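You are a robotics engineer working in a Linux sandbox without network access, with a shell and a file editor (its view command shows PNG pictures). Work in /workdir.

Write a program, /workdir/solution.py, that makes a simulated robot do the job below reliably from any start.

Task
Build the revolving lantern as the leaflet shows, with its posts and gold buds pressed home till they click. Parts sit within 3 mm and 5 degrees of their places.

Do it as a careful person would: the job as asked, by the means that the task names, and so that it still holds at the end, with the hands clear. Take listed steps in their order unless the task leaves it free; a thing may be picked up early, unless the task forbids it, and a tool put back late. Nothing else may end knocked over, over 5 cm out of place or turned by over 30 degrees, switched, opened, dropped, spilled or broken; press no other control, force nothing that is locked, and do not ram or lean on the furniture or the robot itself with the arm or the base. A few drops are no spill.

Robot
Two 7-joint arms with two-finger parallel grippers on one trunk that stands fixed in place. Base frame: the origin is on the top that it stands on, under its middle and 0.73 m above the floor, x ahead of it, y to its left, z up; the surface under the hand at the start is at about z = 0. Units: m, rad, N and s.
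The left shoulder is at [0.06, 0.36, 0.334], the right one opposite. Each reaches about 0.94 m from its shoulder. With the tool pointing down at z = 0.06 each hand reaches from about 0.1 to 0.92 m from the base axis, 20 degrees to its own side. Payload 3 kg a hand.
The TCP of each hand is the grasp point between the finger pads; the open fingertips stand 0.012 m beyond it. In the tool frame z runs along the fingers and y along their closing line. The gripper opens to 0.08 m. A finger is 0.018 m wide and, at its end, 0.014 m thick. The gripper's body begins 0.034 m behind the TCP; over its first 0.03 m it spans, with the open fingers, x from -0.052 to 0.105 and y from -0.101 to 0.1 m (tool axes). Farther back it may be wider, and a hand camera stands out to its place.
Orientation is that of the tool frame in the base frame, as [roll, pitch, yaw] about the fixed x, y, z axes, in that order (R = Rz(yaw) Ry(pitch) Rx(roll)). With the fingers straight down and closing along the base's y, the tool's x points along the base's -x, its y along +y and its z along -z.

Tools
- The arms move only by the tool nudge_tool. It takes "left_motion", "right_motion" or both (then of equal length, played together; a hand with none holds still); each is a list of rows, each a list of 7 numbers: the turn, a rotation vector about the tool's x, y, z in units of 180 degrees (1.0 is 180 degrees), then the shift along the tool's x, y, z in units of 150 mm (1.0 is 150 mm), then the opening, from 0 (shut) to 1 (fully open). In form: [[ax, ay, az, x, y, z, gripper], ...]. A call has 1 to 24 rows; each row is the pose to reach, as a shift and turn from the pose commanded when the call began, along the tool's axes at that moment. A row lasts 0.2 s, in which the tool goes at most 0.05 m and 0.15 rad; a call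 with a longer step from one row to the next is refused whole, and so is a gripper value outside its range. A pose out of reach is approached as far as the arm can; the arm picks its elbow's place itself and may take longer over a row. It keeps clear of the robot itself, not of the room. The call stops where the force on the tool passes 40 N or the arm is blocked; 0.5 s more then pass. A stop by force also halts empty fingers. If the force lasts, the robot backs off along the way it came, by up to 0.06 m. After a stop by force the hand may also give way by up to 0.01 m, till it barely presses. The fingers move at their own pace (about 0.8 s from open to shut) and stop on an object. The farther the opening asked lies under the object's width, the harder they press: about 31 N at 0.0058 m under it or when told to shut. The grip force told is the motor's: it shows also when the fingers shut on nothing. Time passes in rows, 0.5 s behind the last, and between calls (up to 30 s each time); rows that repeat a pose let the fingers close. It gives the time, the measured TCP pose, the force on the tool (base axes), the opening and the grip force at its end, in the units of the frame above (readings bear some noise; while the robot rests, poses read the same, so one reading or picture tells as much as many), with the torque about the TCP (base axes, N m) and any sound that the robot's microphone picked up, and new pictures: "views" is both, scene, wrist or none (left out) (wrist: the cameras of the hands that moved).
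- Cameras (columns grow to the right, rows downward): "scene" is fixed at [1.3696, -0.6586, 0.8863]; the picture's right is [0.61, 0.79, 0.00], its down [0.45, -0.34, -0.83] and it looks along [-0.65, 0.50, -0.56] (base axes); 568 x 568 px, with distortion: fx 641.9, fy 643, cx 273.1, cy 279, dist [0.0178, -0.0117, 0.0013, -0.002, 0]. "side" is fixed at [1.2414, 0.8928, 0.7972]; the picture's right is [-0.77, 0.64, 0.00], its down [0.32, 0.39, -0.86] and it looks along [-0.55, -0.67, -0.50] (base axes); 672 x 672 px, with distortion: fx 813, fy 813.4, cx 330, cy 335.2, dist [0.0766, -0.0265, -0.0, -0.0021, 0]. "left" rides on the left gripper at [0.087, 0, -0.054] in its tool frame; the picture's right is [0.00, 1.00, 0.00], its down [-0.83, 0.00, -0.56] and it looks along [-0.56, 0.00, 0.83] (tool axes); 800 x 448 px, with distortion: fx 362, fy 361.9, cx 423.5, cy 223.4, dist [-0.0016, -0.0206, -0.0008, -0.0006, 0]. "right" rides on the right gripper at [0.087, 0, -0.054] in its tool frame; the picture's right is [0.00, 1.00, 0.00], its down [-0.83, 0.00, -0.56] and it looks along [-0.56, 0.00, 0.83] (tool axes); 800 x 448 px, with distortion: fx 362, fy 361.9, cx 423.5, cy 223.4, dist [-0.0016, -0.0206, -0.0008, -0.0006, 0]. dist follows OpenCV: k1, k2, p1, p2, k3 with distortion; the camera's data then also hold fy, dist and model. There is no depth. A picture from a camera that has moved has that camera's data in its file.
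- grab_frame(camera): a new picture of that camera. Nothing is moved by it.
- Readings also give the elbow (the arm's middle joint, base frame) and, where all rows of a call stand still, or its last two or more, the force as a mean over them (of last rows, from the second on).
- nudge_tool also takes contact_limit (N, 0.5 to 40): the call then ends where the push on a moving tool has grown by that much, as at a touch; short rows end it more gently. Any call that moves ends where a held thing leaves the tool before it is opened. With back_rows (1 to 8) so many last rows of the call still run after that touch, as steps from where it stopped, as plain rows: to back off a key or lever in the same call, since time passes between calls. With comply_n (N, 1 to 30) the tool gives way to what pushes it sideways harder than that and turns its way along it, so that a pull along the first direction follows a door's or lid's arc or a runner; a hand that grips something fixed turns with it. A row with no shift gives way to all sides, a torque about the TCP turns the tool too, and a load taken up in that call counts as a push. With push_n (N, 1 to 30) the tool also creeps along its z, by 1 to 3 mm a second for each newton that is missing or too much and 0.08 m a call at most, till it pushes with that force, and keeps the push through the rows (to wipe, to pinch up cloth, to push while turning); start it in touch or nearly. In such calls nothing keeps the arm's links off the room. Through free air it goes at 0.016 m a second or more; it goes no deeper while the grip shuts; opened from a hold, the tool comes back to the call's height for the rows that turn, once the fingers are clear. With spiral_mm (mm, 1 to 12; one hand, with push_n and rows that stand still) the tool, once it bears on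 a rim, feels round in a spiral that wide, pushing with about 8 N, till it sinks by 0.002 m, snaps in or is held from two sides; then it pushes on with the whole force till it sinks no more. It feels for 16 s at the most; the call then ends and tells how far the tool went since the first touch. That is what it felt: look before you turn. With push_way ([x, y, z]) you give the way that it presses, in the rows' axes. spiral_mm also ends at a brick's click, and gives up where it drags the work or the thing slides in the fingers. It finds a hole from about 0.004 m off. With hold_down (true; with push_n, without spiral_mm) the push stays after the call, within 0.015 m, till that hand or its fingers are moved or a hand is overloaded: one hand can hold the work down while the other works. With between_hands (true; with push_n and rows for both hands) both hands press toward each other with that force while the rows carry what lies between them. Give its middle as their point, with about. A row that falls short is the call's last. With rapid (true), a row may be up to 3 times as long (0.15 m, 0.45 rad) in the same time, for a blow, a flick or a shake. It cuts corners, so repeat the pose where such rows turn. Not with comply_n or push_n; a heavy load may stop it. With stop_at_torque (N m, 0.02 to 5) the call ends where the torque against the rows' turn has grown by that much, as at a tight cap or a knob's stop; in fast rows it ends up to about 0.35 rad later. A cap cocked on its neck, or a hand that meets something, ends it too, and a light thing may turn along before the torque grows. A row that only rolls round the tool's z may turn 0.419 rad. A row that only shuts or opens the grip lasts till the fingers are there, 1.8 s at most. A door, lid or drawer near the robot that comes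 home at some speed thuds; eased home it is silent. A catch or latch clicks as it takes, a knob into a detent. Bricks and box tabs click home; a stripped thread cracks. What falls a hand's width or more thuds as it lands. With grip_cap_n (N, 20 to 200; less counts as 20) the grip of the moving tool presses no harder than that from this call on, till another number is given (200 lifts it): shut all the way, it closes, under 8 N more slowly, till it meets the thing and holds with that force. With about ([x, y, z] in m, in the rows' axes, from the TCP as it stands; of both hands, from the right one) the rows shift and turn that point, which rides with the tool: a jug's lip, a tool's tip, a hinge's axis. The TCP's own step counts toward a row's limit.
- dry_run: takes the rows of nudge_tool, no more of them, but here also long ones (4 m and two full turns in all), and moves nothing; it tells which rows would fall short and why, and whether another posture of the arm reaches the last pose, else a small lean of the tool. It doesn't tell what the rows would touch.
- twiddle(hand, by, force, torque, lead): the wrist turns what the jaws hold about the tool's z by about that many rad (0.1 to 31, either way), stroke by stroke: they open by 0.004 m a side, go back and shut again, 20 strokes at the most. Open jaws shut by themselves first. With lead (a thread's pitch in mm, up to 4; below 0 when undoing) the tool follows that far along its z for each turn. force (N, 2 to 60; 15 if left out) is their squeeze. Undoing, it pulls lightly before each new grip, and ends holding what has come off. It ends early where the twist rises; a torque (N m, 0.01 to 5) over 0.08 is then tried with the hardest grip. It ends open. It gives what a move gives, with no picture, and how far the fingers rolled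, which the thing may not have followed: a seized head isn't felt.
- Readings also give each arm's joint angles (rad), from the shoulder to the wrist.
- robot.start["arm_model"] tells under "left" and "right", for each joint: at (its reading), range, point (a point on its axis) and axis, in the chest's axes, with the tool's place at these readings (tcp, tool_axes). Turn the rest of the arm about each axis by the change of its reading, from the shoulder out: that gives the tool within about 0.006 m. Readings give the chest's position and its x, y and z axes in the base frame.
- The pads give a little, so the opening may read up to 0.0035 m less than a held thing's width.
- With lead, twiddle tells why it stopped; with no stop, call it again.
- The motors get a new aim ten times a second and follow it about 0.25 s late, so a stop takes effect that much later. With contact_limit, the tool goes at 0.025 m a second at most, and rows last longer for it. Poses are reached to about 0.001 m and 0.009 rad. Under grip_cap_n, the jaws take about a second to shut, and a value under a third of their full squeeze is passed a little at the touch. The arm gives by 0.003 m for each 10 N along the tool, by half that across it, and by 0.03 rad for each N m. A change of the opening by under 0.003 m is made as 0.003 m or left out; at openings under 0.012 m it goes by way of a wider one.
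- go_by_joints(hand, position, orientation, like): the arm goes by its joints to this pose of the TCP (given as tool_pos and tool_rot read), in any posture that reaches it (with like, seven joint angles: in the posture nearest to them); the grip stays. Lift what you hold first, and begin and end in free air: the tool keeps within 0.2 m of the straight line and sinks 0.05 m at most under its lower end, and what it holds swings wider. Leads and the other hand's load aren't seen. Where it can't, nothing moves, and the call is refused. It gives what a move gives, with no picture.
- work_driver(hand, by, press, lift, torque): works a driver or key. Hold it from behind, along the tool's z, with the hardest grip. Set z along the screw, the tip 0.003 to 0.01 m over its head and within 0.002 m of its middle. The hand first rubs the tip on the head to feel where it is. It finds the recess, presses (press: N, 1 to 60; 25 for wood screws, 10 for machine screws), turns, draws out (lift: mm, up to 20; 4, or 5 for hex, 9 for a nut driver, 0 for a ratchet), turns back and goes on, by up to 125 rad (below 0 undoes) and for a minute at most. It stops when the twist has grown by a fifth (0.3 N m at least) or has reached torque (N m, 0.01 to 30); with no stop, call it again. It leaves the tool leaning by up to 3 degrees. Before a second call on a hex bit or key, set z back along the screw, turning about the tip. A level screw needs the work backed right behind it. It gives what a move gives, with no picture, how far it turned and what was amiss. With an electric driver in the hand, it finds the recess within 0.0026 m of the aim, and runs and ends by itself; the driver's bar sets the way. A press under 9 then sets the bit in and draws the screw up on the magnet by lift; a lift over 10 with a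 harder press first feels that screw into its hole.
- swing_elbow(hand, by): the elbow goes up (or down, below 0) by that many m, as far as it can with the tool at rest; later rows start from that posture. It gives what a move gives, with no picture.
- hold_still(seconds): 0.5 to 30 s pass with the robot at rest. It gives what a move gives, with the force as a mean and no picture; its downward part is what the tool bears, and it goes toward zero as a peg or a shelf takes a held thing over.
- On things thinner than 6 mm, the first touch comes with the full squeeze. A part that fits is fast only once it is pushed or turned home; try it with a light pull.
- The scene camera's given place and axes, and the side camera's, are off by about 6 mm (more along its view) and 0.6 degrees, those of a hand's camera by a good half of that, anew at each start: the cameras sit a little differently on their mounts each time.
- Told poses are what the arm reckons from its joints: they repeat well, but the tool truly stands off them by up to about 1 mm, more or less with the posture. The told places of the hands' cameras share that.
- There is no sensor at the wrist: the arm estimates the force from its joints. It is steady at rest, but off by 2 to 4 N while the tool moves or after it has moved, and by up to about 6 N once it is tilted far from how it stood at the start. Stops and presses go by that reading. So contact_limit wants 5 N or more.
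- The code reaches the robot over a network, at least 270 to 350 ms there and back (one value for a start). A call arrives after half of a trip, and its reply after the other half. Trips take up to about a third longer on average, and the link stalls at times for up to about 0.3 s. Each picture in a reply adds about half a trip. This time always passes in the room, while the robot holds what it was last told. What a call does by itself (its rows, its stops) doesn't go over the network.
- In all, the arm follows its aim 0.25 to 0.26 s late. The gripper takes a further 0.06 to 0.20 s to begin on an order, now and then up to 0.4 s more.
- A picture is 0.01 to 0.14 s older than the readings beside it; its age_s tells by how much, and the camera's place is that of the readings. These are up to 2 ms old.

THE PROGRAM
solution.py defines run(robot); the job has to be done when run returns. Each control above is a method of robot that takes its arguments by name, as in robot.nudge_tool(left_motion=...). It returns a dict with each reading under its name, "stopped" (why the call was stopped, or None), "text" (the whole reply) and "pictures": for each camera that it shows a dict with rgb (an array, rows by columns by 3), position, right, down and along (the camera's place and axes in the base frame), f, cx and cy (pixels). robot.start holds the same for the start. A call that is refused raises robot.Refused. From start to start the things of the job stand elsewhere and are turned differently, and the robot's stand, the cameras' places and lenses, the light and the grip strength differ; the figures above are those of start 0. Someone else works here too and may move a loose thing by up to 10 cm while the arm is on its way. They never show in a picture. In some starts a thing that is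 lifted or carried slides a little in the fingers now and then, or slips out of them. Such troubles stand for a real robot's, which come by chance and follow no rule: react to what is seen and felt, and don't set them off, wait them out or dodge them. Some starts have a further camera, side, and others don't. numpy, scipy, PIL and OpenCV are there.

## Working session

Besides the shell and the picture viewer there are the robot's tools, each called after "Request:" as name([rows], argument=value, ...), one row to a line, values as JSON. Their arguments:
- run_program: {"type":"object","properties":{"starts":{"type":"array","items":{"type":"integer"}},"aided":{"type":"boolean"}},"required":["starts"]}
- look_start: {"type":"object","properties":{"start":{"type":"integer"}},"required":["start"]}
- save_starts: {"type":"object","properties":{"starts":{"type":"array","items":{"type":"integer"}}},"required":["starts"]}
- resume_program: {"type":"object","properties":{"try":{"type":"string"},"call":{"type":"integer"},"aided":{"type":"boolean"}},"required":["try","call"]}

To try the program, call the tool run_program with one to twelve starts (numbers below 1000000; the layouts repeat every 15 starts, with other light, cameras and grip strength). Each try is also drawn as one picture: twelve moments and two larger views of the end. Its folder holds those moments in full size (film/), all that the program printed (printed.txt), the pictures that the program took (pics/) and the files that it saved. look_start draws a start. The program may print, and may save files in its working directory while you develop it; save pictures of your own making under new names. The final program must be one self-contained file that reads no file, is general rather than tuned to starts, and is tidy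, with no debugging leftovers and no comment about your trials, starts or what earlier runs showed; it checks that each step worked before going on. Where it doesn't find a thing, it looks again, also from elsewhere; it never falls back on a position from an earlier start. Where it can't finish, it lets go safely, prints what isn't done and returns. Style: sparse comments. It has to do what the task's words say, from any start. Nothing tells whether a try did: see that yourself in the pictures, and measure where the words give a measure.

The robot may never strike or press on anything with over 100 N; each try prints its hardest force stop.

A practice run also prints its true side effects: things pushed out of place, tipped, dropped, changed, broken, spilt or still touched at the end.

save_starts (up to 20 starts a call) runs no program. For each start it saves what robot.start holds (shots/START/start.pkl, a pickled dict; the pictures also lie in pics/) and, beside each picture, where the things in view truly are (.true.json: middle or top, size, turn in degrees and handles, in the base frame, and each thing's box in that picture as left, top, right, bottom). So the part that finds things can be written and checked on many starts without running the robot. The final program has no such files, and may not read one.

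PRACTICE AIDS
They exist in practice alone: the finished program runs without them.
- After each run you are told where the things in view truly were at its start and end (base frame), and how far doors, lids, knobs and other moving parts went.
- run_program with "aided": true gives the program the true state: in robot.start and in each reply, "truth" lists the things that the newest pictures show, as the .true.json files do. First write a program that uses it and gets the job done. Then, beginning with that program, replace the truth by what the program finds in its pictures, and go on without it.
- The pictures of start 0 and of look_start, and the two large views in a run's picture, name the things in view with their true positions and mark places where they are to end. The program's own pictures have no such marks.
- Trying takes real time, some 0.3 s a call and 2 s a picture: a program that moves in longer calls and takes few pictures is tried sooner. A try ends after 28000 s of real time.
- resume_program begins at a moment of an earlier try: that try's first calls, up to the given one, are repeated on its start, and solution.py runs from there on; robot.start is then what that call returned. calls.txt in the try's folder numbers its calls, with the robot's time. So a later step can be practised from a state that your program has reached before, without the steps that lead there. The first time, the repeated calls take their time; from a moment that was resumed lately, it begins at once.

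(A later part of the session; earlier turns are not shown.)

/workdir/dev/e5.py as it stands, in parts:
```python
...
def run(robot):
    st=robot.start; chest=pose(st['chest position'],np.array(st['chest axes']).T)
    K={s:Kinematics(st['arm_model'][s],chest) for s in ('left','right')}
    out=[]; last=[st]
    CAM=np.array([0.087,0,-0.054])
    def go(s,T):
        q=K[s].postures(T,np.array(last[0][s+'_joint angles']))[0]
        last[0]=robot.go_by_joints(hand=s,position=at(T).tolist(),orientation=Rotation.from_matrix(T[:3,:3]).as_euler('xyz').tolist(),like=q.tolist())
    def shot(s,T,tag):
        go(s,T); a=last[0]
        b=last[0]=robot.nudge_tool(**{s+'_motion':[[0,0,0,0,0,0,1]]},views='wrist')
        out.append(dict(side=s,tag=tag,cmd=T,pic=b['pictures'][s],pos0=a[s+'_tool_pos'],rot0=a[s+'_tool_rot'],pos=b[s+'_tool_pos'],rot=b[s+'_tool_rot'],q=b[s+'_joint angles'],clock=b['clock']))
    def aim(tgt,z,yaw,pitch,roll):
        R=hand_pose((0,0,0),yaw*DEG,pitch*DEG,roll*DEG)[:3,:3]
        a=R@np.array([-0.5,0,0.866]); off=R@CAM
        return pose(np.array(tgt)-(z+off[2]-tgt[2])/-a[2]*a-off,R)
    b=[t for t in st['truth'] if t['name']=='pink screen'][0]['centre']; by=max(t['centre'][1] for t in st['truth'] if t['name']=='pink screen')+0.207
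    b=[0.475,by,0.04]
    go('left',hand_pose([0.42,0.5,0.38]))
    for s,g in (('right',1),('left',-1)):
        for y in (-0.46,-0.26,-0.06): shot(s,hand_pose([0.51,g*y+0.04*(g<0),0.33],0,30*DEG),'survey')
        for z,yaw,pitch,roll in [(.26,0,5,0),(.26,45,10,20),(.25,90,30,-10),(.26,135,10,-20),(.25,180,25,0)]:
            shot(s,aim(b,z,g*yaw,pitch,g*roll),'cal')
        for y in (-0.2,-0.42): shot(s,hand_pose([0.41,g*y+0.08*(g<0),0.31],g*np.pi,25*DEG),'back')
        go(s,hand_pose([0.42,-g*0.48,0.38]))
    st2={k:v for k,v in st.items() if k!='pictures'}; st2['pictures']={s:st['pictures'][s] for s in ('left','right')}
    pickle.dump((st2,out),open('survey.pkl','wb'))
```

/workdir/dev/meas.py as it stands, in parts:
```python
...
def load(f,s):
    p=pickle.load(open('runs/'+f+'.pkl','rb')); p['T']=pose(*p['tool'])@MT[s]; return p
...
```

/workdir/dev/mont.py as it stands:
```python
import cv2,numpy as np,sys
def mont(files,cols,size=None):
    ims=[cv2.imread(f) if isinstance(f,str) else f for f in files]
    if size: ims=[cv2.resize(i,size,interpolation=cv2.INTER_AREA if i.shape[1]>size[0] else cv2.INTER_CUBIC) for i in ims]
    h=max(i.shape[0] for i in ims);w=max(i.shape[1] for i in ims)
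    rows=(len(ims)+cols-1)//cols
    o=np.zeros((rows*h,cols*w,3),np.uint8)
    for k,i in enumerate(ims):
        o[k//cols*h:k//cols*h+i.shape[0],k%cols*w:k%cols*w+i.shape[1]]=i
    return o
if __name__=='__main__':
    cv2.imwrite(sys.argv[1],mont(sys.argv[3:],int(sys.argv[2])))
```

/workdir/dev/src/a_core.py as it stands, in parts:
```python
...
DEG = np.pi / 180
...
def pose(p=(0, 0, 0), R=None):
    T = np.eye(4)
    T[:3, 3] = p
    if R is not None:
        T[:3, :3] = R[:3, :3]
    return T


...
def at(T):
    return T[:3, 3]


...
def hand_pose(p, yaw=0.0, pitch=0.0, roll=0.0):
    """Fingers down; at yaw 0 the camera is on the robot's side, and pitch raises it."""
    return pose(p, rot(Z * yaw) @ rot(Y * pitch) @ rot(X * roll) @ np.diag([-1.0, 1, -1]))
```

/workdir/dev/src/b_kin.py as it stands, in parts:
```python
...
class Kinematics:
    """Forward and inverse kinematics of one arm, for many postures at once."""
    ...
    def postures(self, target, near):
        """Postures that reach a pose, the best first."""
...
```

View /workdir/dev/a.png

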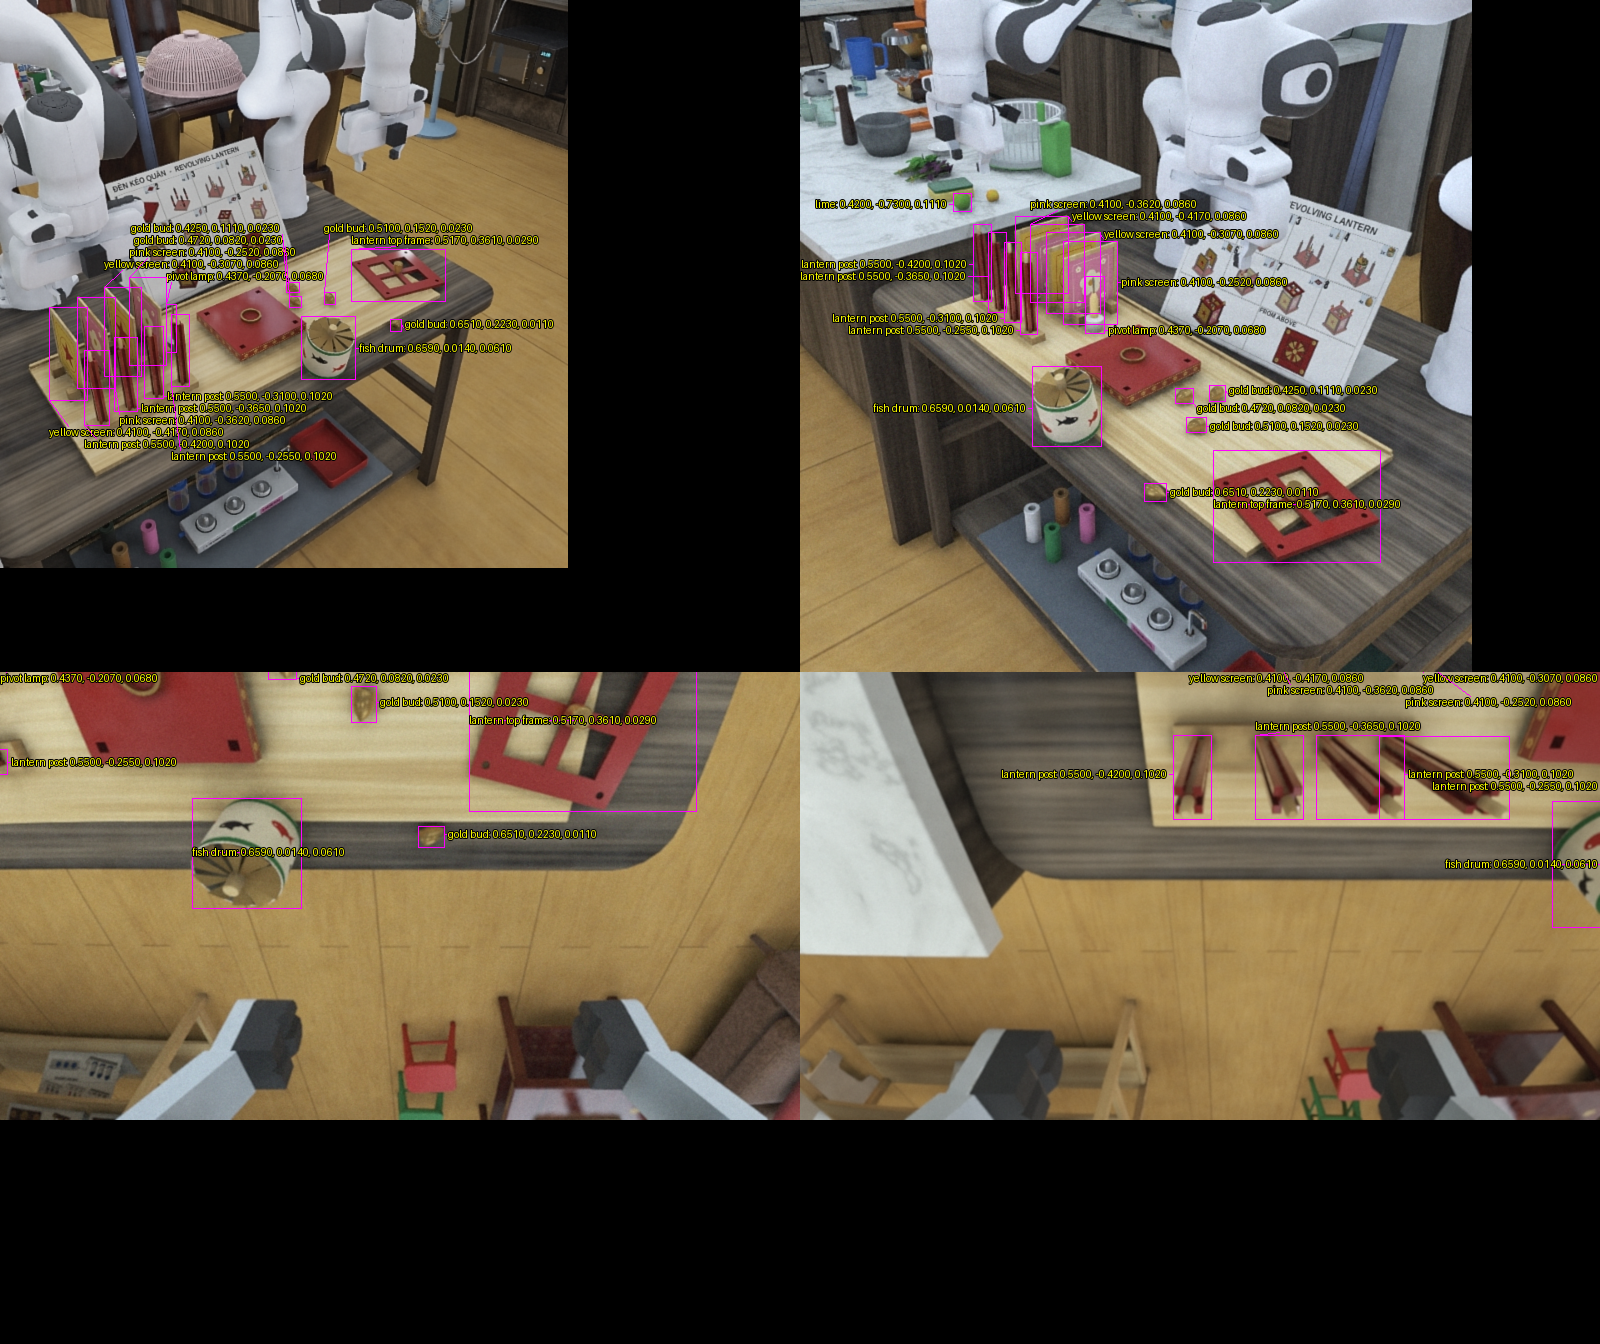

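```bash
cd /workdir && python3 - <<'E'
s=open('dev/e5.py').read()
s=s.replace("""        q=K[s].postures(T,np.array(last[0][s+'_joint angles']))[0]
""","""        q=K[s].postures(T,np.array(last[0][s+'_joint angles']))
        if not q: print('no posture',s,at(T)); return False
        q=q[0]
""").replace("like=q.tolist())\n","like=q.tolist()); return True\n").replace("        go(s,T); a=last[0]\n","        if not go(s,T): return\n        a=last[0]\n")
s=s.replace("hand_pose([0.41,g*y+0.08*(g<0),0.31],g*np.pi,25*DEG)","hand_pose([0.45,g*y+0.08*(g<0),0.31],g*np.pi,12*DEG)")
open('dev/e5.py','w').write(s)
E
cat dev/src/a_core.py dev/src/b_kin.py dev/e5.py > solution.py
python3 - <<'E'
import sys,pickle; sys.path.insert(0,'/workdir')
from solution import *
st=pickle.load(open('/workdir/shots/0/start.pkl','rb'))
chest=pose(st['chest position'],np.array(st['chest axes']).T)
K={s:Kinematics(st['arm_model'][s],chest) for s in ('left','right')}
for s,g in (('right',1),('left',-1)):
  for y in (-0.2,-0.42):
    print(s,y,K[s].postures(hand_pose([0.45,g*y+0.08*(g<0),0.31],g*np.pi,12*DEG),np.array(st[s+'_joint angles'])))
E
```

```text
right -0.2 [array([ 0.50594769, -0.45285641, -0.09398785,  2.6463285 , -0.1821634 ,
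        0.76242957, -2.60390813])]
right -0.42 [array([ 0.22214085, -0.59472723, -0.39255871,  2.72676694, -0.27022441,
        0.77998145, -3.09823725])]
left -0.2 [array([ 0.36482151, -0.54622398, -0.15294262,  2.71954462, -0.1819881 ,
        0.76596062, -2.79685801])]
left -0.42 [array([ 0.37688882, -0.63294469, -0.73828391,  2.65071036, -0.47958301,
        0.83204773, -3.14077762])]
```

Request:
run_program(starts=[0,1,2,3,4,5,6,7], aided=true)

```text
start 0: the program ran to its end; ended at 80 s after 43 calls; force stops 0; side effects: none; picture: runs/008_start0/film.png
truly, at the start (base frame, m): pivot lamp middle [0.437, -0.207, 0.068], turned 63.0 degrees; fish drum middle [0.659, 0.014, 0.061], turned 60.0 degrees; yellow screen middle [0.41, -0.417, 0.086], turned -180.0 degrees; yellow screen middle [0.41, -0.307, 0.086], turned -180.0 degrees; pink screen middle [0.41, -0.362, 0.086], turned -180.0 degrees; pink screen middle [0.41, -0.252, 0.086], turned -180.0 degrees; lantern top frame middle [0.517, 0.361, 0.029], turned -104.0 degrees; lantern post middle [0.55, -0.42, 0.102], turned 90.0 degrees; lantern post middle [0.55, -0.365, 0.102], turned 90.0 degrees; lantern post middle [0.55, -0.31, 0.102], turned 90.0 degrees; lantern post middle [0.55, -0.255, 0.102], turned 90.0 degrees; gold bud middle [0.472, 0.082, 0.023], turned -91.0 degrees; gold bud middle [0.51, 0.152, 0.023], turned -105.0 degrees; gold bud middle [0.425, 0.111, 0.023], turned 107.0 degrees; gold bud middle [0.651, 0.223, 0.011], turned -154.0 degrees; lime middle [0.42, -0.73, 0.111], turned 100.0 degrees
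truly, at the end (base frame, m): pivot lamp middle [0.437, -0.207, 0.068], turned 63.0 degrees; fish drum middle [0.659, 0.014, 0.061], turned 60.0 degrees; yellow screen middle [0.41, -0.417, 0.086], turned -180.0 degrees; yellow screen middle [0.41, -0.307, 0.086], turned -180.0 degrees; pink screen middle [0.41, -0.362, 0.086], turned -180.0 degrees; pink screen middle [0.41, -0.252, 0.086], turned -180.0 degrees; lantern top frame middle [0.517, 0.361, 0.029], turned -104.0 degrees; lantern post middle [0.55, -0.42, 0.102], turned 90.0 degrees; lantern post middle [0.55, -0.365, 0.102], turned 90.0 degrees; lantern post middle [0.55, -0.31, 0.102], turned 90.0 degrees; lantern post middle [0.55, -0.255, 0.102], turned 90.0 degrees; gold bud middle [0.472, 0.082, 0.023], turned -91.0 degrees; gold bud middle [0.51, 0.152, 0.023], turned -105.0 degrees; gold bud middle [0.425, 0.111, 0.023], turned 107.0 degrees; gold bud middle [0.651, 0.223, 0.011], turned -154.0 degrees; lime middle [0.42, -0.73, 0.111], turned 100.0 degrees

start 1: the program ran to its end; ended at 80 s after 43 calls; force stops 0; side effects: none; picture: runs/008_start1/film.png
truly, at the start (base frame, m): pivot lamp middle [0.613, -0.076, 0.068], turned -132.0 degrees; fish drum middle [0.454, 0.211, 0.065], turned -170.0 degrees; yellow screen middle [0.41, -0.317, 0.086], turned -180.0 degrees; yellow screen middle [0.41, -0.207, 0.086], turned -180.0 degrees; pink screen middle [0.41, -0.262, 0.086], turned -180.0 degrees; pink screen middle [0.41, -0.152, 0.086], turned -180.0 degrees; lantern top frame middle [0.42, 0.385, 0.029], turned 90.0 degrees; lantern post middle [0.55, -0.32, 0.102], turned 90.0 degrees; lantern post middle [0.55, -0.265, 0.102], turned 90.0 degrees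; lantern post middle [0.55, -0.21, 0.102], turned 90.0 degrees; lantern post middle [0.55, -0.155, 0.102], turned 90.0 degrees; gold bud middle [0.529, 0.452, 0.023], turned -40.0 degrees; gold bud middle [0.593, 0.109, 0.023], turned 167.0 degrees; gold bud middle [0.334, 0.272, 0.023], turned 153.0 degrees; gold bud middle [0.574, 0.301, 0.023], turned 29.0 degrees; lantern base middle [0.475, 0.055, 0.03], turned 90.0 degrees
truly, at the end (base frame, m): pivot lamp middle [0.613, -0.076, 0.068], turned -132.0 degrees; fish drum middle [0.454, 0.211, 0.065], turned -170.0 degrees; yellow screen middle [0.41, -0.317, 0.086], turned -180.0 degrees; yellow screen middle [0.41, -0.207, 0.086], turned -180.0 degrees; pink screen middle [0.41, -0.262, 0.086], turned -180.0 degrees; pink screen middle [0.41, -0.152, 0.086], turned -180.0 degrees; lantern top frame middle [0.42, 0.385, 0.029], turned 90.0 degrees; lantern post middle [0.55, -0.32, 0.102], turned 90.0 degrees; lantern post middle [0.55, -0.265, 0.102], turned 90.0 degrees; lantern post middle [0.55, -0.21, 0.102], turned 90.0 degrees; lantern post middle [0.55, -0.155, 0.102], turned 90.0 degrees; gold bud middle [0.529, 0.452, 0.023], turned -40.0 degrees; gold bud middle [0.593, 0.109, 0.023], turned 167.0 degrees; gold bud middle [0.334, 0.272, 0.023], turned 153.0 degrees; gold bud middle [0.574, 0.301, 0.023], turned 29.0 degrees; lime middle [0.42, -0.63, 0.111], turned 100.0 degrees

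start 2: the program ran to its end; ended at 83 s after 43 calls; force stops 0; side effects: none; picture: runs/008_start2/film.png
truly, at the start (base frame, m): pivot lamp middle [0.374, -0.166, 0.068], turned 173.0 degrees; fish drum middle [0.631, 0.085, 0.065], turned 14.0 degrees; yellow screen middle [0.41, -0.417, 0.086], turned -180.0 degrees; yellow screen middle [0.41, -0.307, 0.086], turned -180.0 degrees; pink screen middle [0.41, -0.362, 0.086], turned -180.0 degrees; pink screen middle [0.41, -0.252, 0.086], turned -180.0 degrees; lantern top frame middle [0.43, 0.249, 0.029], turned -172.0 degrees; lantern post middle [0.55, -0.42, 0.102], turned 90.0 degrees; lantern post middle [0.55, -0.365, 0.102], turned 90.0 degrees; lantern post middle [0.55, -0.31, 0.102], turned 90.0 degrees; lantern post middle [0.55, -0.255, 0.102], turned 90.0 degrees; gold bud middle [0.631, -0.113, 0.023], turned 162.0 degrees; gold bud middle [0.349, -0.034, 0.023], turned -179.0 degrees; gold bud middle [0.55, 0.088, 0.023], turned -16.0 degrees; gold bud middle [0.459, 0.08, 0.023], turned 5.0 degrees; lantern base middle [0.475, -0.045, 0.03], turned 90.0 degrees
truly, at the end (base frame, m): pivot lamp middle [0.374, -0.166, 0.068], turned 173.0 degrees; fish drum middle [0.631, 0.085, 0.065], turned 14.0 degrees; yellow screen middle [0.41, -0.417, 0.086], turned -180.0 degrees; yellow screen middle [0.41, -0.307, 0.086], turned -180.0 degrees; pink screen middle [0.41, -0.362, 0.086], turned -180.0 degrees; pink screen middle [0.41, -0.252, 0.086], turned -180.0 degrees; lantern top frame middle [0.43, 0.249, 0.029], turned -172.0 degrees; lantern post middle [0.55, -0.42, 0.102], turned 90.0 degrees; lantern post middle [0.55, -0.365, 0.102], turned 90.0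 degrees; lantern post middle [0.55, -0.31, 0.102], turned 90.0 degrees; lantern post middle [0.55, -0.255, 0.102], turned 90.0 degrees; gold bud middle [0.631, -0.113, 0.023], turned 162.0 degrees; gold bud middle [0.349, -0.034, 0.023], turned -179.0 degrees; gold bud middle [0.55, 0.088, 0.023], turned -16.0 degrees; gold bud middle [0.459, 0.08, 0.023], turned 5.0 degrees; lime middle [0.42, -0.73, 0.111], turned 100.0 degrees

start 3: the program ran to its end; ended at 82 s after 43 calls; force stops 0; side effects: none; picture: runs/008_start3/film.png
truly, at the start (base frame, m): pivot lamp middle [0.402, -0.47, 0.018], turned -2.0 degrees; fish drum middle [0.416, 0.218, 0.065], turned 85.0 degrees; yellow screen middle [0.41, -0.317, 0.086], turned -180.0 degrees; yellow screen middle [0.41, -0.207, 0.086], turned -180.0 degrees; pink screen middle [0.41, -0.262, 0.086], turned -180.0 degrees; pink screen middle [0.41, -0.152, 0.086], turned -180.0 degrees; lantern top frame middle [0.42, 0.385, 0.029], turned 90.0 degrees; lantern post middle [0.55, -0.32, 0.102], turned 90.0 degrees; lantern post middle [0.55, -0.265, 0.102], turned 90.0 degrees; lantern post middle [0.55, -0.21, 0.102], turned 90.0 degrees; lantern post middle [0.55, -0.155, 0.102], turned 90.0 degrees; gold bud middle [0.597, 0.105, 0.023], turned 169.0 degrees; gold bud middle [0.603, 0.339, 0.023], turned -110.0 degrees; gold bud middle [0.592, 0.264, 0.023], turned -50.0 degrees; gold bud middle [0.549, 0.223, 0.023], turned -64.0 degrees; lantern base middle [0.475, 0.055, 0.03], turned 90.0 degrees
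truly, at the end (base frame, m): pivot lamp middle [0.402, -0.47, 0.018], turned -2.0 degrees; fish drum middle [0.416, 0.218, 0.065], turned 85.0 degrees; yellow screen middle [0.41, -0.317, 0.086], turned -180.0 degrees; yellow screen middle [0.41, -0.207, 0.086], turned -180.0 degrees; pink screen middle [0.41, -0.262, 0.086], turned -180.0 degrees; pink screen middle [0.41, -0.152, 0.086], turned -180.0 degrees; lantern top frame middle [0.42, 0.385, 0.029], turned 90.0 degrees; lantern post middle [0.55, -0.32, 0.102], turned 90.0 degrees; lantern post middle [0.55, -0.265, 0.102], turned 90.0 degrees; lantern post middle [0.55, -0.21, 0.102], turned 90.0 degrees; lantern post middle [0.55, -0.155, 0.102], turned 90.0 degrees; gold bud middle [0.597, 0.105, 0.023], turned 169.0 degrees; gold bud middle [0.603, 0.339, 0.023], turned -110.0 degrees; gold bud middle [0.592, 0.264, 0.023], turned -50.0 degrees; gold bud middle [0.549, 0.223, 0.023], turned -64.0 degrees; lime middle [0.42, -0.63, 0.111], turned 100.0 degrees

start 4: the program ran to its end; ended at 79 s after 43 calls; force stops 0; side effects: none; picture: runs/008_start4/film.png
truly, at the start (base frame, m): pivot lamp middle [0.505, -0.575, 0.012], turned 179.0 degrees; fish drum middle [0.583, 0.112, 0.065], turned -71.0 degrees; yellow screen middle [0.41, -0.417, 0.086], turned -180.0 degrees; yellow screen middle [0.41, -0.307, 0.086], turned -180.0 degrees; pink screen middle [0.41, -0.362, 0.086], turned -180.0 degrees; pink screen middle [0.41, -0.252, 0.086], turned -180.0 degrees; lantern top frame middle [0.42, 0.285, 0.029], turned 90.0 degrees; lantern post middle [0.55, -0.42, 0.102], turned 90.0 degrees; lantern post middle [0.55, -0.365, 0.102], turned 90.0 degrees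; lantern post middle [0.55, -0.31, 0.102], turned 90.0 degrees; lantern post middle [0.55, -0.255, 0.102], turned 90.0 degrees; gold bud middle [0.649, -0.083, 0.011], turned 41.0 degrees; gold bud middle [0.478, 0.067, 0.023], turned -161.0 degrees; gold bud middle [0.586, 0.224, 0.023], turned -4.0 degrees; gold bud middle [0.42, 0.143, 0.023], turned -55.0 degrees; lantern base middle [0.475, -0.045, 0.03], turned 90.0 degrees
truly, at the end (base frame, m): pivot lamp middle [0.505, -0.575, 0.012], turned 179.0 degrees; fish drum middle [0.583, 0.112, 0.065], turned -71.0 degrees; yellow screen middle [0.41, -0.417, 0.086], turned -180.0 degrees; yellow screen middle [0.41, -0.307, 0.086], turned -180.0 degrees; pink screen middle [0.41, -0.362, 0.086], turned -180.0 degrees; pink screen middle [0.41, -0.252, 0.086], turned -180.0 degrees; lantern top frame middle [0.42, 0.285, 0.029], turned 90.0 degrees; lantern post middle [0.55, -0.42, 0.102], turned 90.0 degrees; lantern post middle [0.55, -0.365, 0.102], turned 90.0 degrees; lantern post middle [0.55, -0.31, 0.102], turned 90.0 degrees; lantern post middle [0.55, -0.255, 0.102], turned 90.0 degrees; gold bud middle [0.649, -0.083, 0.011], turned 41.0 degrees; gold bud middle [0.478, 0.067, 0.023], turned -161.0 degrees; gold bud middle [0.586, 0.224, 0.023], turned -4.0 degrees; gold bud middle [0.42, 0.143, 0.023], turned -55.0 degrees; lime middle [0.42, -0.73, 0.111], turned 100.0 degrees

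start 5: the program ran to its end; ended at 86 s after 43 calls; force stops 0; side effects: none; picture: runs/008_start5/film.png
truly, at the start (base frame, m): pivot lamp middle [0.552, -0.108, 0.068], turned -10.0 degrees; fish drum middle [0.564, 0.216, 0.065], turned 165.0 degrees; yellow screen middle [0.41, -0.317, 0.086], turned -180.0 degrees; yellow screen middle [0.41, -0.207, 0.086], turned -180.0 degrees; pink screen middle [0.41, -0.262, 0.086], turned -180.0 degrees; pink screen middle [0.41, -0.152, 0.086], turned -180.0 degrees; lantern top frame middle [0.42, 0.385, 0.029], turned 90.0 degrees; lantern post middle [0.55, -0.32, 0.102], turned 90.0 degrees; lantern post middle [0.55, -0.265, 0.102], turned 90.0 degrees; lantern post middle [0.55, -0.21, 0.102], turned 90.0 degrees; lantern post middle [0.55, -0.155, 0.102], turned 90.0 degrees; gold bud middle [0.67, 0.32, 0.011], turned 40.0 degrees; gold bud middle [0.654, 0.196, 0.011], turned -7.0 degrees; gold bud middle [0.355, 0.097, 0.023], turned -94.0 degrees; gold bud middle [0.588, 0.466, 0.023], turned -66.0 degrees; lantern base middle [0.475, 0.055, 0.03], turned 90.0 degrees
truly, at the end (base frame, m): pivot lamp middle [0.552, -0.108, 0.068], turned -10.0 degrees; fish drum middle [0.564, 0.216, 0.065], turned 165.0 degrees; yellow screen middle [0.41, -0.317, 0.086], turned -180.0 degrees; yellow screen middle [0.41, -0.207, 0.086], turned -180.0 degrees; pink screen middle [0.41, -0.262, 0.086], turned -180.0 degrees; pink screen middle [0.41, -0.152, 0.086], turned -180.0 degrees; lantern top frame middle [0.42, 0.385, 0.029], turned 90.0 degrees; lantern post middle [0.55, -0.32, 0.102], turned 90.0 degrees; lantern post middle [0.55, -0.265, 0.102], turned 90.0 degrees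; lantern post middle [0.55, -0.21, 0.102], turned 90.0 degrees; lantern post middle [0.55, -0.155, 0.102], turned 90.0 degrees; gold bud middle [0.67, 0.32, 0.011], turned 40.0 degrees; gold bud middle [0.654, 0.196, 0.011], turned -7.0 degrees; gold bud middle [0.355, 0.097, 0.023], turned -94.0 degrees; gold bud middle [0.588, 0.466, 0.023], turned -66.0 degrees; lime middle [0.42, -0.63, 0.111], turned 100.0 degrees

start 6: the program ran to its end; ended at 80 s after 43 calls; force stops 0; side effects: none; picture: runs/008_start6/film.png
truly, at the start (base frame, m): pivot lamp middle [0.569, 0.247, 0.068], turned -76.0 degrees; fish drum middle [0.418, 0.312, 0.065], turned -87.0 degrees; yellow screen middle [0.41, -0.267, 0.086], turned -180.0 degrees; yellow screen middle [0.41, -0.157, 0.086], turned -180.0 degrees; pink screen middle [0.41, -0.212, 0.086], turned -180.0 degrees; pink screen middle [0.41, -0.102, 0.086], turned -180.0 degrees; lantern top frame middle [0.425, 0.466, 0.029], turned -97.0 degrees; lantern post middle [0.55, -0.27, 0.102], turned 90.0 degrees; lantern post middle [0.55, -0.215, 0.102], turned 90.0 degrees; lantern post middle [0.55, -0.16, 0.102], turned 90.0 degrees; lantern post middle [0.55, -0.105, 0.102], turned 90.0 degrees; gold bud middle [0.335, 0.198, 0.024], turned 0.0 degrees; gold bud middle [0.593, 0.291, 0.023], turned -139.0 degrees; gold bud middle [0.515, 0.305, 0.023], turned 159.0 degrees; gold bud middle [0.518, 0.238, 0.023], turned 129.0 degrees; lantern base middle [0.475, 0.105, 0.03], turned 90.0 degrees
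truly, at the end (base frame, m): pivot lamp middle [0.569, 0.247, 0.068], turned -76.0 degrees; fish drum middle [0.418, 0.312, 0.065], turned -87.0 degrees; yellow screen middle [0.41, -0.267, 0.086], turned -180.0 degrees; yellow screen middle [0.41, -0.157, 0.086], turned -180.0 degrees; pink screen middle [0.41, -0.212, 0.086], turned -180.0 degrees; pink screen middle [0.41, -0.102, 0.086], turned -180.0 degrees; lantern top frame middle [0.425, 0.466, 0.029], turned -97.0 degrees; lantern post middle [0.55, -0.27, 0.102], turned 90.0 degrees; lantern post middle [0.55, -0.215, 0.102], turned 90.0 degrees; lantern post middle [0.55, -0.16, 0.102], turned 90.0 degrees; lantern post middle [0.55, -0.105, 0.102], turned 90.0 degrees; gold bud middle [0.335, 0.198, 0.024], turned 0.0 degrees; gold bud middle [0.593, 0.291, 0.023], turned -139.0 degrees; gold bud middle [0.515, 0.305, 0.023], turned 159.0 degrees; gold bud middle [0.518, 0.238, 0.023], turned 129.0 degrees; lime middle [0.42, -0.58, 0.111], turned 100.0 degrees

start 7: the program ran to its end; ended at 81 s after 43 calls; force stops 0; side effects: none; picture: runs/008_start7/film.png
truly, at the start (base frame, m): pivot lamp middle [0.615, -0.076, 0.068], turned 143.0 degrees; fish drum middle [0.407, 0.104, 0.065], turned -1.0 degrees; yellow screen middle [0.41, -0.417, 0.086], turned -180.0 degrees; yellow screen middle [0.41, -0.307, 0.086], turned -180.0 degrees; pink screen middle [0.41, -0.362, 0.086], turned -180.0 degrees; pink screen middle [0.41, -0.252, 0.086], turned -180.0 degrees; lantern top frame middle [0.427, 0.317, 0.029], turned 163.0 degrees; lantern post middle [0.55, -0.42, 0.102], turned 90.0 degrees; lantern post middle [0.55, -0.365, 0.102], turned 90.0 degrees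; lantern post middle [0.55, -0.31, 0.102], turned 90.0 degrees; lantern post middle [0.55, -0.255, 0.102], turned 90.0 degrees; gold bud middle [0.6, 0.148, 0.023], turned -89.0 degrees; gold bud middle [0.6, 0.05, 0.023], turned 170.0 degrees; gold bud middle [0.466, 0.179, 0.023], turned 64.0 degrees; gold bud middle [0.688, 0.215, 0.011], turned 118.0 degrees; lantern base middle [0.475, -0.045, 0.03], turned 90.0 degrees
truly, at the end (base frame, m): pivot lamp middle [0.615, -0.076, 0.068], turned 143.0 degrees; fish drum middle [0.407, 0.104, 0.065], turned -1.0 degrees; yellow screen middle [0.41, -0.417, 0.086], turned -180.0 degrees; yellow screen middle [0.41, -0.307, 0.086], turned -180.0 degrees; pink screen middle [0.41, -0.362, 0.086], turned -180.0 degrees; pink screen middle [0.41, -0.252, 0.086], turned -180.0 degrees; lantern top frame middle [0.427, 0.317, 0.029], turned 163.0 degrees; lantern post middle [0.55, -0.42, 0.102], turned 90.0 degrees; lantern post middle [0.55, -0.365, 0.102], turned 90.0 degrees; lantern post middle [0.55, -0.31, 0.102], turned 90.0 degrees; lantern post middle [0.55, -0.255, 0.102], turned 90.0 degrees; gold bud middle [0.6, 0.148, 0.023], turned -89.0 degrees; gold bud middle [0.6, 0.05, 0.023], turned 170.0 degrees; gold bud middle [0.466, 0.179, 0.023], turned 64.0 degrees; gold bud middle [0.688, 0.215, 0.011], turned 118.0 degrees; lime middle [0.42, -0.73, 0.111], turned 100.0 degrees
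```

Request:
run_program(starts=[8,9,10,11,12,13,14], aided=true)

```text
start 8: the program ran to its end; ended at 80 s after 43 calls; force stops 0; side effects: none; picture: runs/009_start8/film.png
truly, at the start (base frame, m): pivot lamp middle [0.617, -0.206, 0.068], turned 68.0 degrees; fish drum middle [0.653, 0.204, 0.062], turned 163.0 degrees; yellow screen middle [0.41, -0.417, 0.086], turned -180.0 degrees; yellow screen middle [0.41, -0.307, 0.086], turned -180.0 degrees; pink screen middle [0.41, -0.362, 0.086], turned -180.0 degrees; pink screen middle [0.41, -0.252, 0.086], turned -180.0 degrees; lantern top frame middle [0.436, 0.321, 0.029], turned -97.0 degrees; lantern post middle [0.55, -0.42, 0.102], turned 90.0 degrees; lantern post middle [0.55, -0.365, 0.102], turned 90.0 degrees; lantern post middle [0.55, -0.31, 0.102], turned 90.0 degrees; lantern post middle [0.55, -0.255, 0.102], turned 90.0 degrees; gold bud middle [0.499, 0.118, 0.023], turned -120.0 degrees; gold bud middle [0.658, 0.009, 0.01], turned 5.0 degrees; gold bud middle [0.446, 0.129, 0.023], turned 85.0 degrees; gold bud middle [0.342, 0.141, 0.023], turned -23.0 degrees; lantern base middle [0.475, -0.045, 0.03], turned 90.0 degrees
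truly, at the end (base frame, m): pivot lamp middle [0.617, -0.206, 0.068], turned 68.0 degrees; fish drum middle [0.653, 0.204, 0.062], turned 163.0 degrees; yellow screen middle [0.41, -0.417, 0.086], turned -180.0 degrees; yellow screen middle [0.41, -0.307, 0.086], turned -180.0 degrees; pink screen middle [0.41, -0.362, 0.086], turned -180.0 degrees; pink screen middle [0.41, -0.252, 0.086], turned -180.0 degrees; lantern top frame middle [0.436, 0.321, 0.029], turned -97.0 degrees; lantern post middle [0.55, -0.42, 0.102], turned 90.0 degrees; lantern post middle [0.55, -0.365, 0.102], turned 90.0 degrees; lantern post middle [0.55, -0.31, 0.102], turned 90.0 degrees; lantern post middle [0.55, -0.255, 0.102], turned 90.0 degrees; gold bud middle [0.499, 0.118, 0.023], turned -120.0 degrees; gold bud middle [0.658, 0.009, 0.01], turned 5.0 degrees; gold bud middle [0.446, 0.129, 0.023], turned 85.0 degrees; gold bud middle [0.342, 0.141, 0.023], turned -23.0 degrees; lime middle [0.42, -0.73, 0.111], turned 100.0 degrees

start 9: the program ran to its end; ended at 80 s after 43 calls; force stops 0; side effects: none; picture: runs/009_start9/film.png
truly, at the start (base frame, m): pivot lamp middle [0.602, -0.182, 0.068], turned 73.0 degrees; fish drum middle [0.439, 0.277, 0.065], turned 84.0 degrees; yellow screen middle [0.41, -0.267, 0.086], turned -180.0 degrees; yellow screen middle [0.41, -0.157, 0.086], turned -180.0 degrees; pink screen middle [0.41, -0.212, 0.086], turned -180.0 degrees; pink screen middle [0.41, -0.102, 0.086], turned -180.0 degrees; lantern top frame middle [0.42, 0.435, 0.029], turned 90.0 degrees; lantern post middle [0.55, -0.27, 0.102], turned 90.0 degrees; lantern post middle [0.55, -0.215, 0.102], turned 90.0 degrees;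 lantern post middle [0.55, -0.16, 0.102], turned 90.0 degrees; lantern post middle [0.55, -0.105, 0.102], turned 90.0 degrees; gold bud middle [0.651, -0.068, 0.011], turned 104.0 degrees; gold bud middle [0.59, 0.103, 0.023], turned 140.0 degrees; gold bud middle [0.63, 0.467, 0.023], turned 1.0 degrees; gold bud middle [0.62, 0.316, 0.023], turned -109.0 degrees; lantern base middle [0.475, 0.105, 0.03], turned 90.0 degrees
truly, at the end (base frame, m): pivot lamp middle [0.602, -0.182, 0.068], turned 73.0 degrees; fish drum middle [0.439, 0.277, 0.065], turned 84.0 degrees; yellow screen middle [0.41, -0.267, 0.086], turned -180.0 degrees; yellow screen middle [0.41, -0.157, 0.086], turned -180.0 degrees; pink screen middle [0.41, -0.212, 0.086], turned -180.0 degrees; pink screen middle [0.41, -0.102, 0.086], turned -180.0 degrees; lantern top frame middle [0.42, 0.435, 0.029], turned 90.0 degrees; lantern post middle [0.55, -0.27, 0.102], turned 90.0 degrees; lantern post middle [0.55, -0.215, 0.102], turned 90.0 degrees; lantern post middle [0.55, -0.16, 0.102], turned 90.0 degrees; lantern post middle [0.55, -0.105, 0.102], turned 90.0 degrees; gold bud middle [0.651, -0.068, 0.011], turned 104.0 degrees; gold bud middle [0.59, 0.103, 0.023], turned 140.0 degrees; gold bud middle [0.63, 0.467, 0.023], turned 1.0 degrees; gold bud middle [0.62, 0.316, 0.023], turned -109.0 degrees; lime middle [0.42, -0.58, 0.111], turned 100.0 degrees

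start 10: the program ran to its end; ended at 81 s after 43 calls; force stops 0; side effects: none; picture: runs/009_start10/film.png
truly, at the start (base frame, m): pivot lamp middle [0.588, -0.109, 0.068], turned 178.0 degrees; fish drum middle [0.4, 0.225, 0.065], turned 90.0 degrees; yellow screen middle [0.41, -0.317, 0.086], turned -180.0 degrees; yellow screen middle [0.41, -0.207, 0.086], turned -180.0 degrees; pink screen middle [0.41, -0.262, 0.086], turned -180.0 degrees; pink screen middle [0.41, -0.152, 0.086], turned -180.0 degrees; lantern top frame middle [0.462, 0.469, 0.029], turned 126.0 degrees; lantern post middle [0.55, -0.32, 0.102], turned 90.0 degrees; lantern post middle [0.55, -0.265, 0.102], turned 90.0 degrees; lantern post middle [0.55, -0.21, 0.102], turned 90.0 degrees; lantern post middle [0.55, -0.155, 0.102], turned 90.0 degrees; gold bud middle [0.466, 0.31, 0.023], turned -150.0 degrees; gold bud middle [0.5, 0.194, 0.023], turned -113.0 degrees; gold bud middle [0.673, 0.135, 0.01], turned -134.0 degrees; gold bud middle [0.504, 0.262, 0.023], turned -1.0 degrees; lantern base middle [0.475, 0.055, 0.03], turned 90.0 degrees
truly, at the end (base frame, m): pivot lamp middle [0.588, -0.109, 0.068], turned 178.0 degrees; fish drum middle [0.4, 0.225, 0.065], turned 90.0 degrees; yellow screen middle [0.41, -0.317, 0.086], turned -180.0 degrees; yellow screen middle [0.41, -0.207, 0.086], turned -180.0 degrees; pink screen middle [0.41, -0.262, 0.086], turned -180.0 degrees; pink screen middle [0.41, -0.152, 0.086], turned -180.0 degrees; lantern top frame middle [0.462, 0.469, 0.029], turned 126.0 degrees; lantern post middle [0.55, -0.32, 0.102], turned 90.0 degrees; lantern post middle [0.55, -0.265, 0.102], turned 90.0 degrees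; lantern post middle [0.55, -0.21, 0.102], turned 90.0 degrees; lantern post middle [0.55, -0.155, 0.102], turned 90.0 degrees; gold bud middle [0.466, 0.31, 0.023], turned -150.0 degrees; gold bud middle [0.5, 0.194, 0.023], turned -113.0 degrees; gold bud middle [0.673, 0.135, 0.01], turned -134.0 degrees; gold bud middle [0.504, 0.262, 0.023], turned -1.0 degrees; lime middle [0.42, -0.63, 0.111], turned 100.0 degrees

start 11: the program ran to its end; ended at 80 s after 43 calls; force stops 0; side effects: none; picture: runs/009_start11/film.png
truly, at the start (base frame, m): pivot lamp middle [0.355, -0.006, 0.068], turned -6.0 degrees; fish drum middle [0.383, 0.23, 0.065], turned -179.0 degrees; yellow screen middle [0.41, -0.317, 0.086], turned -180.0 degrees; yellow screen middle [0.41, -0.207, 0.086], turned -180.0 degrees; pink screen middle [0.41, -0.262, 0.086], turned -180.0 degrees; pink screen middle [0.41, -0.152, 0.086], turned -180.0 degrees; lantern top frame middle [0.42, 0.385, 0.029], turned 90.0 degrees; lantern post middle [0.55, -0.32, 0.102], turned 90.0 degrees; lantern post middle [0.55, -0.265, 0.102], turned 90.0 degrees; lantern post middle [0.55, -0.21, 0.102], turned 90.0 degrees; lantern post middle [0.55, -0.155, 0.102], turned 90.0 degrees; gold bud middle [0.651, 0.386, 0.011], turned -109.0 degrees; gold bud middle [0.62, 0.304, 0.023], turned 179.0 degrees; gold bud middle [0.605, 0.017, 0.023], turned 47.0 degrees; gold bud middle [0.475, 0.264, 0.023], turned -180.0 degrees; lantern base middle [0.475, 0.055, 0.03], turned 90.0 degrees
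truly, at the end (base frame, m): pivot lamp middle [0.355, -0.006, 0.068], turned -6.0 degrees; fish drum middle [0.383, 0.23, 0.065], turned -179.0 degrees; yellow screen middle [0.41, -0.317, 0.086], turned -180.0 degrees; yellow screen middle [0.41, -0.207, 0.086], turned -180.0 degrees; pink screen middle [0.41, -0.262, 0.086], turned -180.0 degrees; pink screen middle [0.41, -0.152, 0.086], turned -180.0 degrees; lantern top frame middle [0.42, 0.385, 0.029], turned 90.0 degrees; lantern post middle [0.55, -0.32, 0.102], turned 90.0 degrees; lantern post middle [0.55, -0.265, 0.102], turned 90.0 degrees; lantern post middle [0.55, -0.21, 0.102], turned 90.0 degrees; lantern post middle [0.55, -0.155, 0.102], turned 90.0 degrees; gold bud middle [0.651, 0.386, 0.011], turned -109.0 degrees; gold bud middle [0.62, 0.304, 0.023], turned 179.0 degrees; gold bud middle [0.605, 0.017, 0.023], turned 47.0 degrees; gold bud middle [0.475, 0.264, 0.023], turned -180.0 degrees; lime middle [0.42, -0.63, 0.111], turned 100.0 degrees

start 12: the program ran to its end; ended at 80 s after 43 calls; force stops 0; side effects: none; picture: runs/009_start12/film.png
truly, at the start (base frame, m): pivot lamp middle [0.6, -0.076, 0.068], turned 122.0 degrees; fish drum middle [0.438, 0.225, 0.065], turned 134.0 degrees; yellow screen middle [0.41, -0.317, 0.086], turned -180.0 degrees; yellow screen middle [0.41, -0.207, 0.086], turned -180.0 degrees; pink screen middle [0.41, -0.262, 0.086], turned -180.0 degrees; pink screen middle [0.41, -0.152, 0.086], turned -180.0 degrees; lantern top frame middle [0.457, 0.431, 0.029], turned 107.0 degrees; lantern post middle [0.55, -0.32, 0.102], turned 90.0 degrees; lantern post middle [0.55, -0.265, 0.102], turned 90.0 degrees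; lantern post middle [0.55, -0.21, 0.102], turned 90.0 degrees; lantern post middle [0.55, -0.155, 0.102], turned 90.0 degrees; gold bud middle [0.611, 0.416, 0.023], turned 156.0 degrees; gold bud middle [0.605, 0.282, 0.023], turned -141.0 degrees; gold bud middle [0.611, -0.004, 0.023], turned 81.0 degrees; gold bud middle [0.682, 0.157, 0.011], turned -9.0 degrees; lantern base middle [0.475, 0.055, 0.03], turned 90.0 degrees
truly, at the end (base frame, m): pivot lamp middle [0.6, -0.076, 0.068], turned 122.0 degrees; fish drum middle [0.438, 0.225, 0.065], turned 134.0 degrees; yellow screen middle [0.41, -0.317, 0.086], turned -180.0 degrees; yellow screen middle [0.41, -0.207, 0.086], turned -180.0 degrees; pink screen middle [0.41, -0.262, 0.086], turned -180.0 degrees; pink screen middle [0.41, -0.152, 0.086], turned -180.0 degrees; lantern top frame middle [0.457, 0.431, 0.029], turned 107.0 degrees; lantern post middle [0.55, -0.32, 0.102], turned 90.0 degrees; lantern post middle [0.55, -0.265, 0.102], turned 90.0 degrees; lantern post middle [0.55, -0.21, 0.102], turned 90.0 degrees; lantern post middle [0.55, -0.155, 0.102], turned 90.0 degrees; gold bud middle [0.611, 0.416, 0.023], turned 156.0 degrees; gold bud middle [0.605, 0.282, 0.023], turned -141.0 degrees; gold bud middle [0.611, -0.004, 0.023], turned 81.0 degrees; gold bud middle [0.682, 0.157, 0.011], turned -9.0 degrees; lime middle [0.42, -0.63, 0.111], turned 100.0 degrees

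start 13: the program ran to its end; ended at 80 s after 43 calls; force stops 0; side effects: none; picture: runs/009_start13/film.png
truly, at the start (base frame, m): pivot lamp middle [0.6, -0.12, 0.068], turned -48.0 degrees; fish drum middle [0.434, 0.216, 0.065], turned 89.0 degrees; yellow screen middle [0.41, -0.317, 0.086], turned -180.0 degrees; yellow screen middle [0.41, -0.207, 0.086], turned -180.0 degrees; pink screen middle [0.41, -0.262, 0.086], turned -180.0 degrees; pink screen middle [0.41, -0.152, 0.086], turned -180.0 degrees; lantern top frame middle [0.601, 0.397, 0.029], turned -176.0 degrees; lantern post middle [0.55, -0.32, 0.102], turned 90.0 degrees; lantern post middle [0.55, -0.265, 0.102], turned 90.0 degrees; lantern post middle [0.55, -0.21, 0.102], turned 90.0 degrees; lantern post middle [0.55, -0.155, 0.102], turned 90.0 degrees; gold bud middle [0.446, 0.353, 0.023], turned -39.0 degrees; gold bud middle [0.614, -0.049, 0.023], turned -2.0 degrees; gold bud middle [0.622, 0.21, 0.023], turned 21.0 degrees; gold bud middle [0.294, 0.304, 0.011], turned -82.0 degrees; lantern base middle [0.475, 0.055, 0.03], turned 90.0 degrees
truly, at the end (base frame, m): pivot lamp middle [0.6, -0.12, 0.068], turned -48.0 degrees; fish drum middle [0.434, 0.216, 0.065], turned 89.0 degrees; yellow screen middle [0.41, -0.317, 0.086], turned -180.0 degrees; yellow screen middle [0.41, -0.207, 0.086], turned -180.0 degrees; pink screen middle [0.41, -0.262, 0.086], turned -180.0 degrees; pink screen middle [0.41, -0.152, 0.086], turned -180.0 degrees; lantern top frame middle [0.601, 0.397, 0.029], turned -176.0 degrees; lantern post middle [0.55, -0.32, 0.102], turned 90.0 degrees; lantern post middle [0.55, -0.265, 0.102], turned 90.0 degrees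; lantern post middle [0.55, -0.21, 0.102], turned 90.0 degrees; lantern post middle [0.55, -0.155, 0.102], turned 90.0 degrees; gold bud middle [0.446, 0.353, 0.023], turned -39.0 degrees; gold bud middle [0.614, -0.049, 0.023], turned -2.0 degrees; gold bud middle [0.622, 0.21, 0.023], turned 21.0 degrees; gold bud middle [0.294, 0.304, 0.011], turned -82.0 degrees; lime middle [0.42, -0.63, 0.111], turned 100.0 degrees

start 14: the program ran to its end; ended at 78 s after 43 calls; force stops 0; side effects: none; picture: runs/009_start14/film.png
truly, at the start (base frame, m): pivot lamp middle [0.611, -0.361, 0.068], turned 33.0 degrees; fish drum middle [0.433, 0.109, 0.065], turned -9.0 degrees; yellow screen middle [0.41, -0.417, 0.086], turned -180.0 degrees; yellow screen middle [0.41, -0.307, 0.086], turned -180.0 degrees; pink screen middle [0.41, -0.362, 0.086], turned -180.0 degrees; pink screen middle [0.41, -0.252, 0.086], turned -180.0 degrees; lantern top frame middle [0.465, 0.311, 0.029], turned -95.0 degrees; lantern post middle [0.55, -0.42, 0.102], turned 90.0 degrees; lantern post middle [0.55, -0.365, 0.102], turned 90.0 degrees; lantern post middle [0.55, -0.31, 0.102], turned 90.0 degrees; lantern post middle [0.55, -0.255, 0.102], turned 90.0 degrees; gold bud middle [0.651, 0.18, 0.011], turned -92.0 degrees; gold bud middle [0.659, 0.03, 0.015], turned -13.0 degrees; gold bud middle [0.59, 0.278, 0.023], turned -155.0 degrees; gold bud middle [0.625, 0.108, 0.023], turned 129.0 degrees; lantern base middle [0.475, -0.045, 0.03], turned 90.0 degrees
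truly, at the end (base frame, m): pivot lamp middle [0.611, -0.361, 0.068], turned 33.0 degrees; fish drum middle [0.433, 0.109, 0.065], turned -9.0 degrees; yellow screen middle [0.41, -0.417, 0.086], turned -180.0 degrees; yellow screen middle [0.41, -0.307, 0.086], turned -180.0 degrees; pink screen middle [0.41, -0.362, 0.086], turned -180.0 degrees; pink screen middle [0.41, -0.252, 0.086], turned -180.0 degrees; lantern top frame middle [0.465, 0.311, 0.029], turned -95.0 degrees; lantern post middle [0.55, -0.42, 0.102], turned 90.0 degrees; lantern post middle [0.55, -0.365, 0.102], turned 90.0 degrees; lantern post middle [0.55, -0.31, 0.102], turned 90.0 degrees; lantern post middle [0.55, -0.255, 0.102], turned 90.0 degrees; gold bud middle [0.651, 0.18, 0.011], turned -92.0 degrees; gold bud middle [0.659, 0.03, 0.015], turned -13.0 degrees; gold bud middle [0.59, 0.278, 0.023], turned -155.0 degrees; gold bud middle [0.625, 0.108, 0.023], turned 129.0 degrees; lime middle [0.42, -0.73, 0.111], turned 100.0 degrees
```

```bash
cd /workdir && cat > dev/sv.py <<'E'
import sys,pickle,glob; sys.path.insert(0,'/workdir/dev')
from mont import mont
import cv2,numpy as np
def load(n):
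    return pickle.load(open(glob.glob('/workdir/runs/00[89]_start%d/survey.pkl'%n)[0],'rb'))
if __name__=='__main__':
    st,o=load(int(sys.argv[1]))
    cv2.imwrite('/workdir/dev/a.png',mont([v['pic']['rgb'][:,:,::-1] for v in o],4,(480,269)))
E
python3 dev/sv.py 4; ls runs/008_start0 runs/008_start0/pics | head -20; du -sh runs
```

```text
runs/008_start0:
calls.txt
film
film.png
pics
printed.txt
solution.py
survey.pkl

runs/008_start0/pics:
000_left.json
000_left.png
000_right.json
000_right.png
000_scene.json
000_scene.png
000_side.json
000_side.png
003_right.json
003_right.png
721M	runs
```

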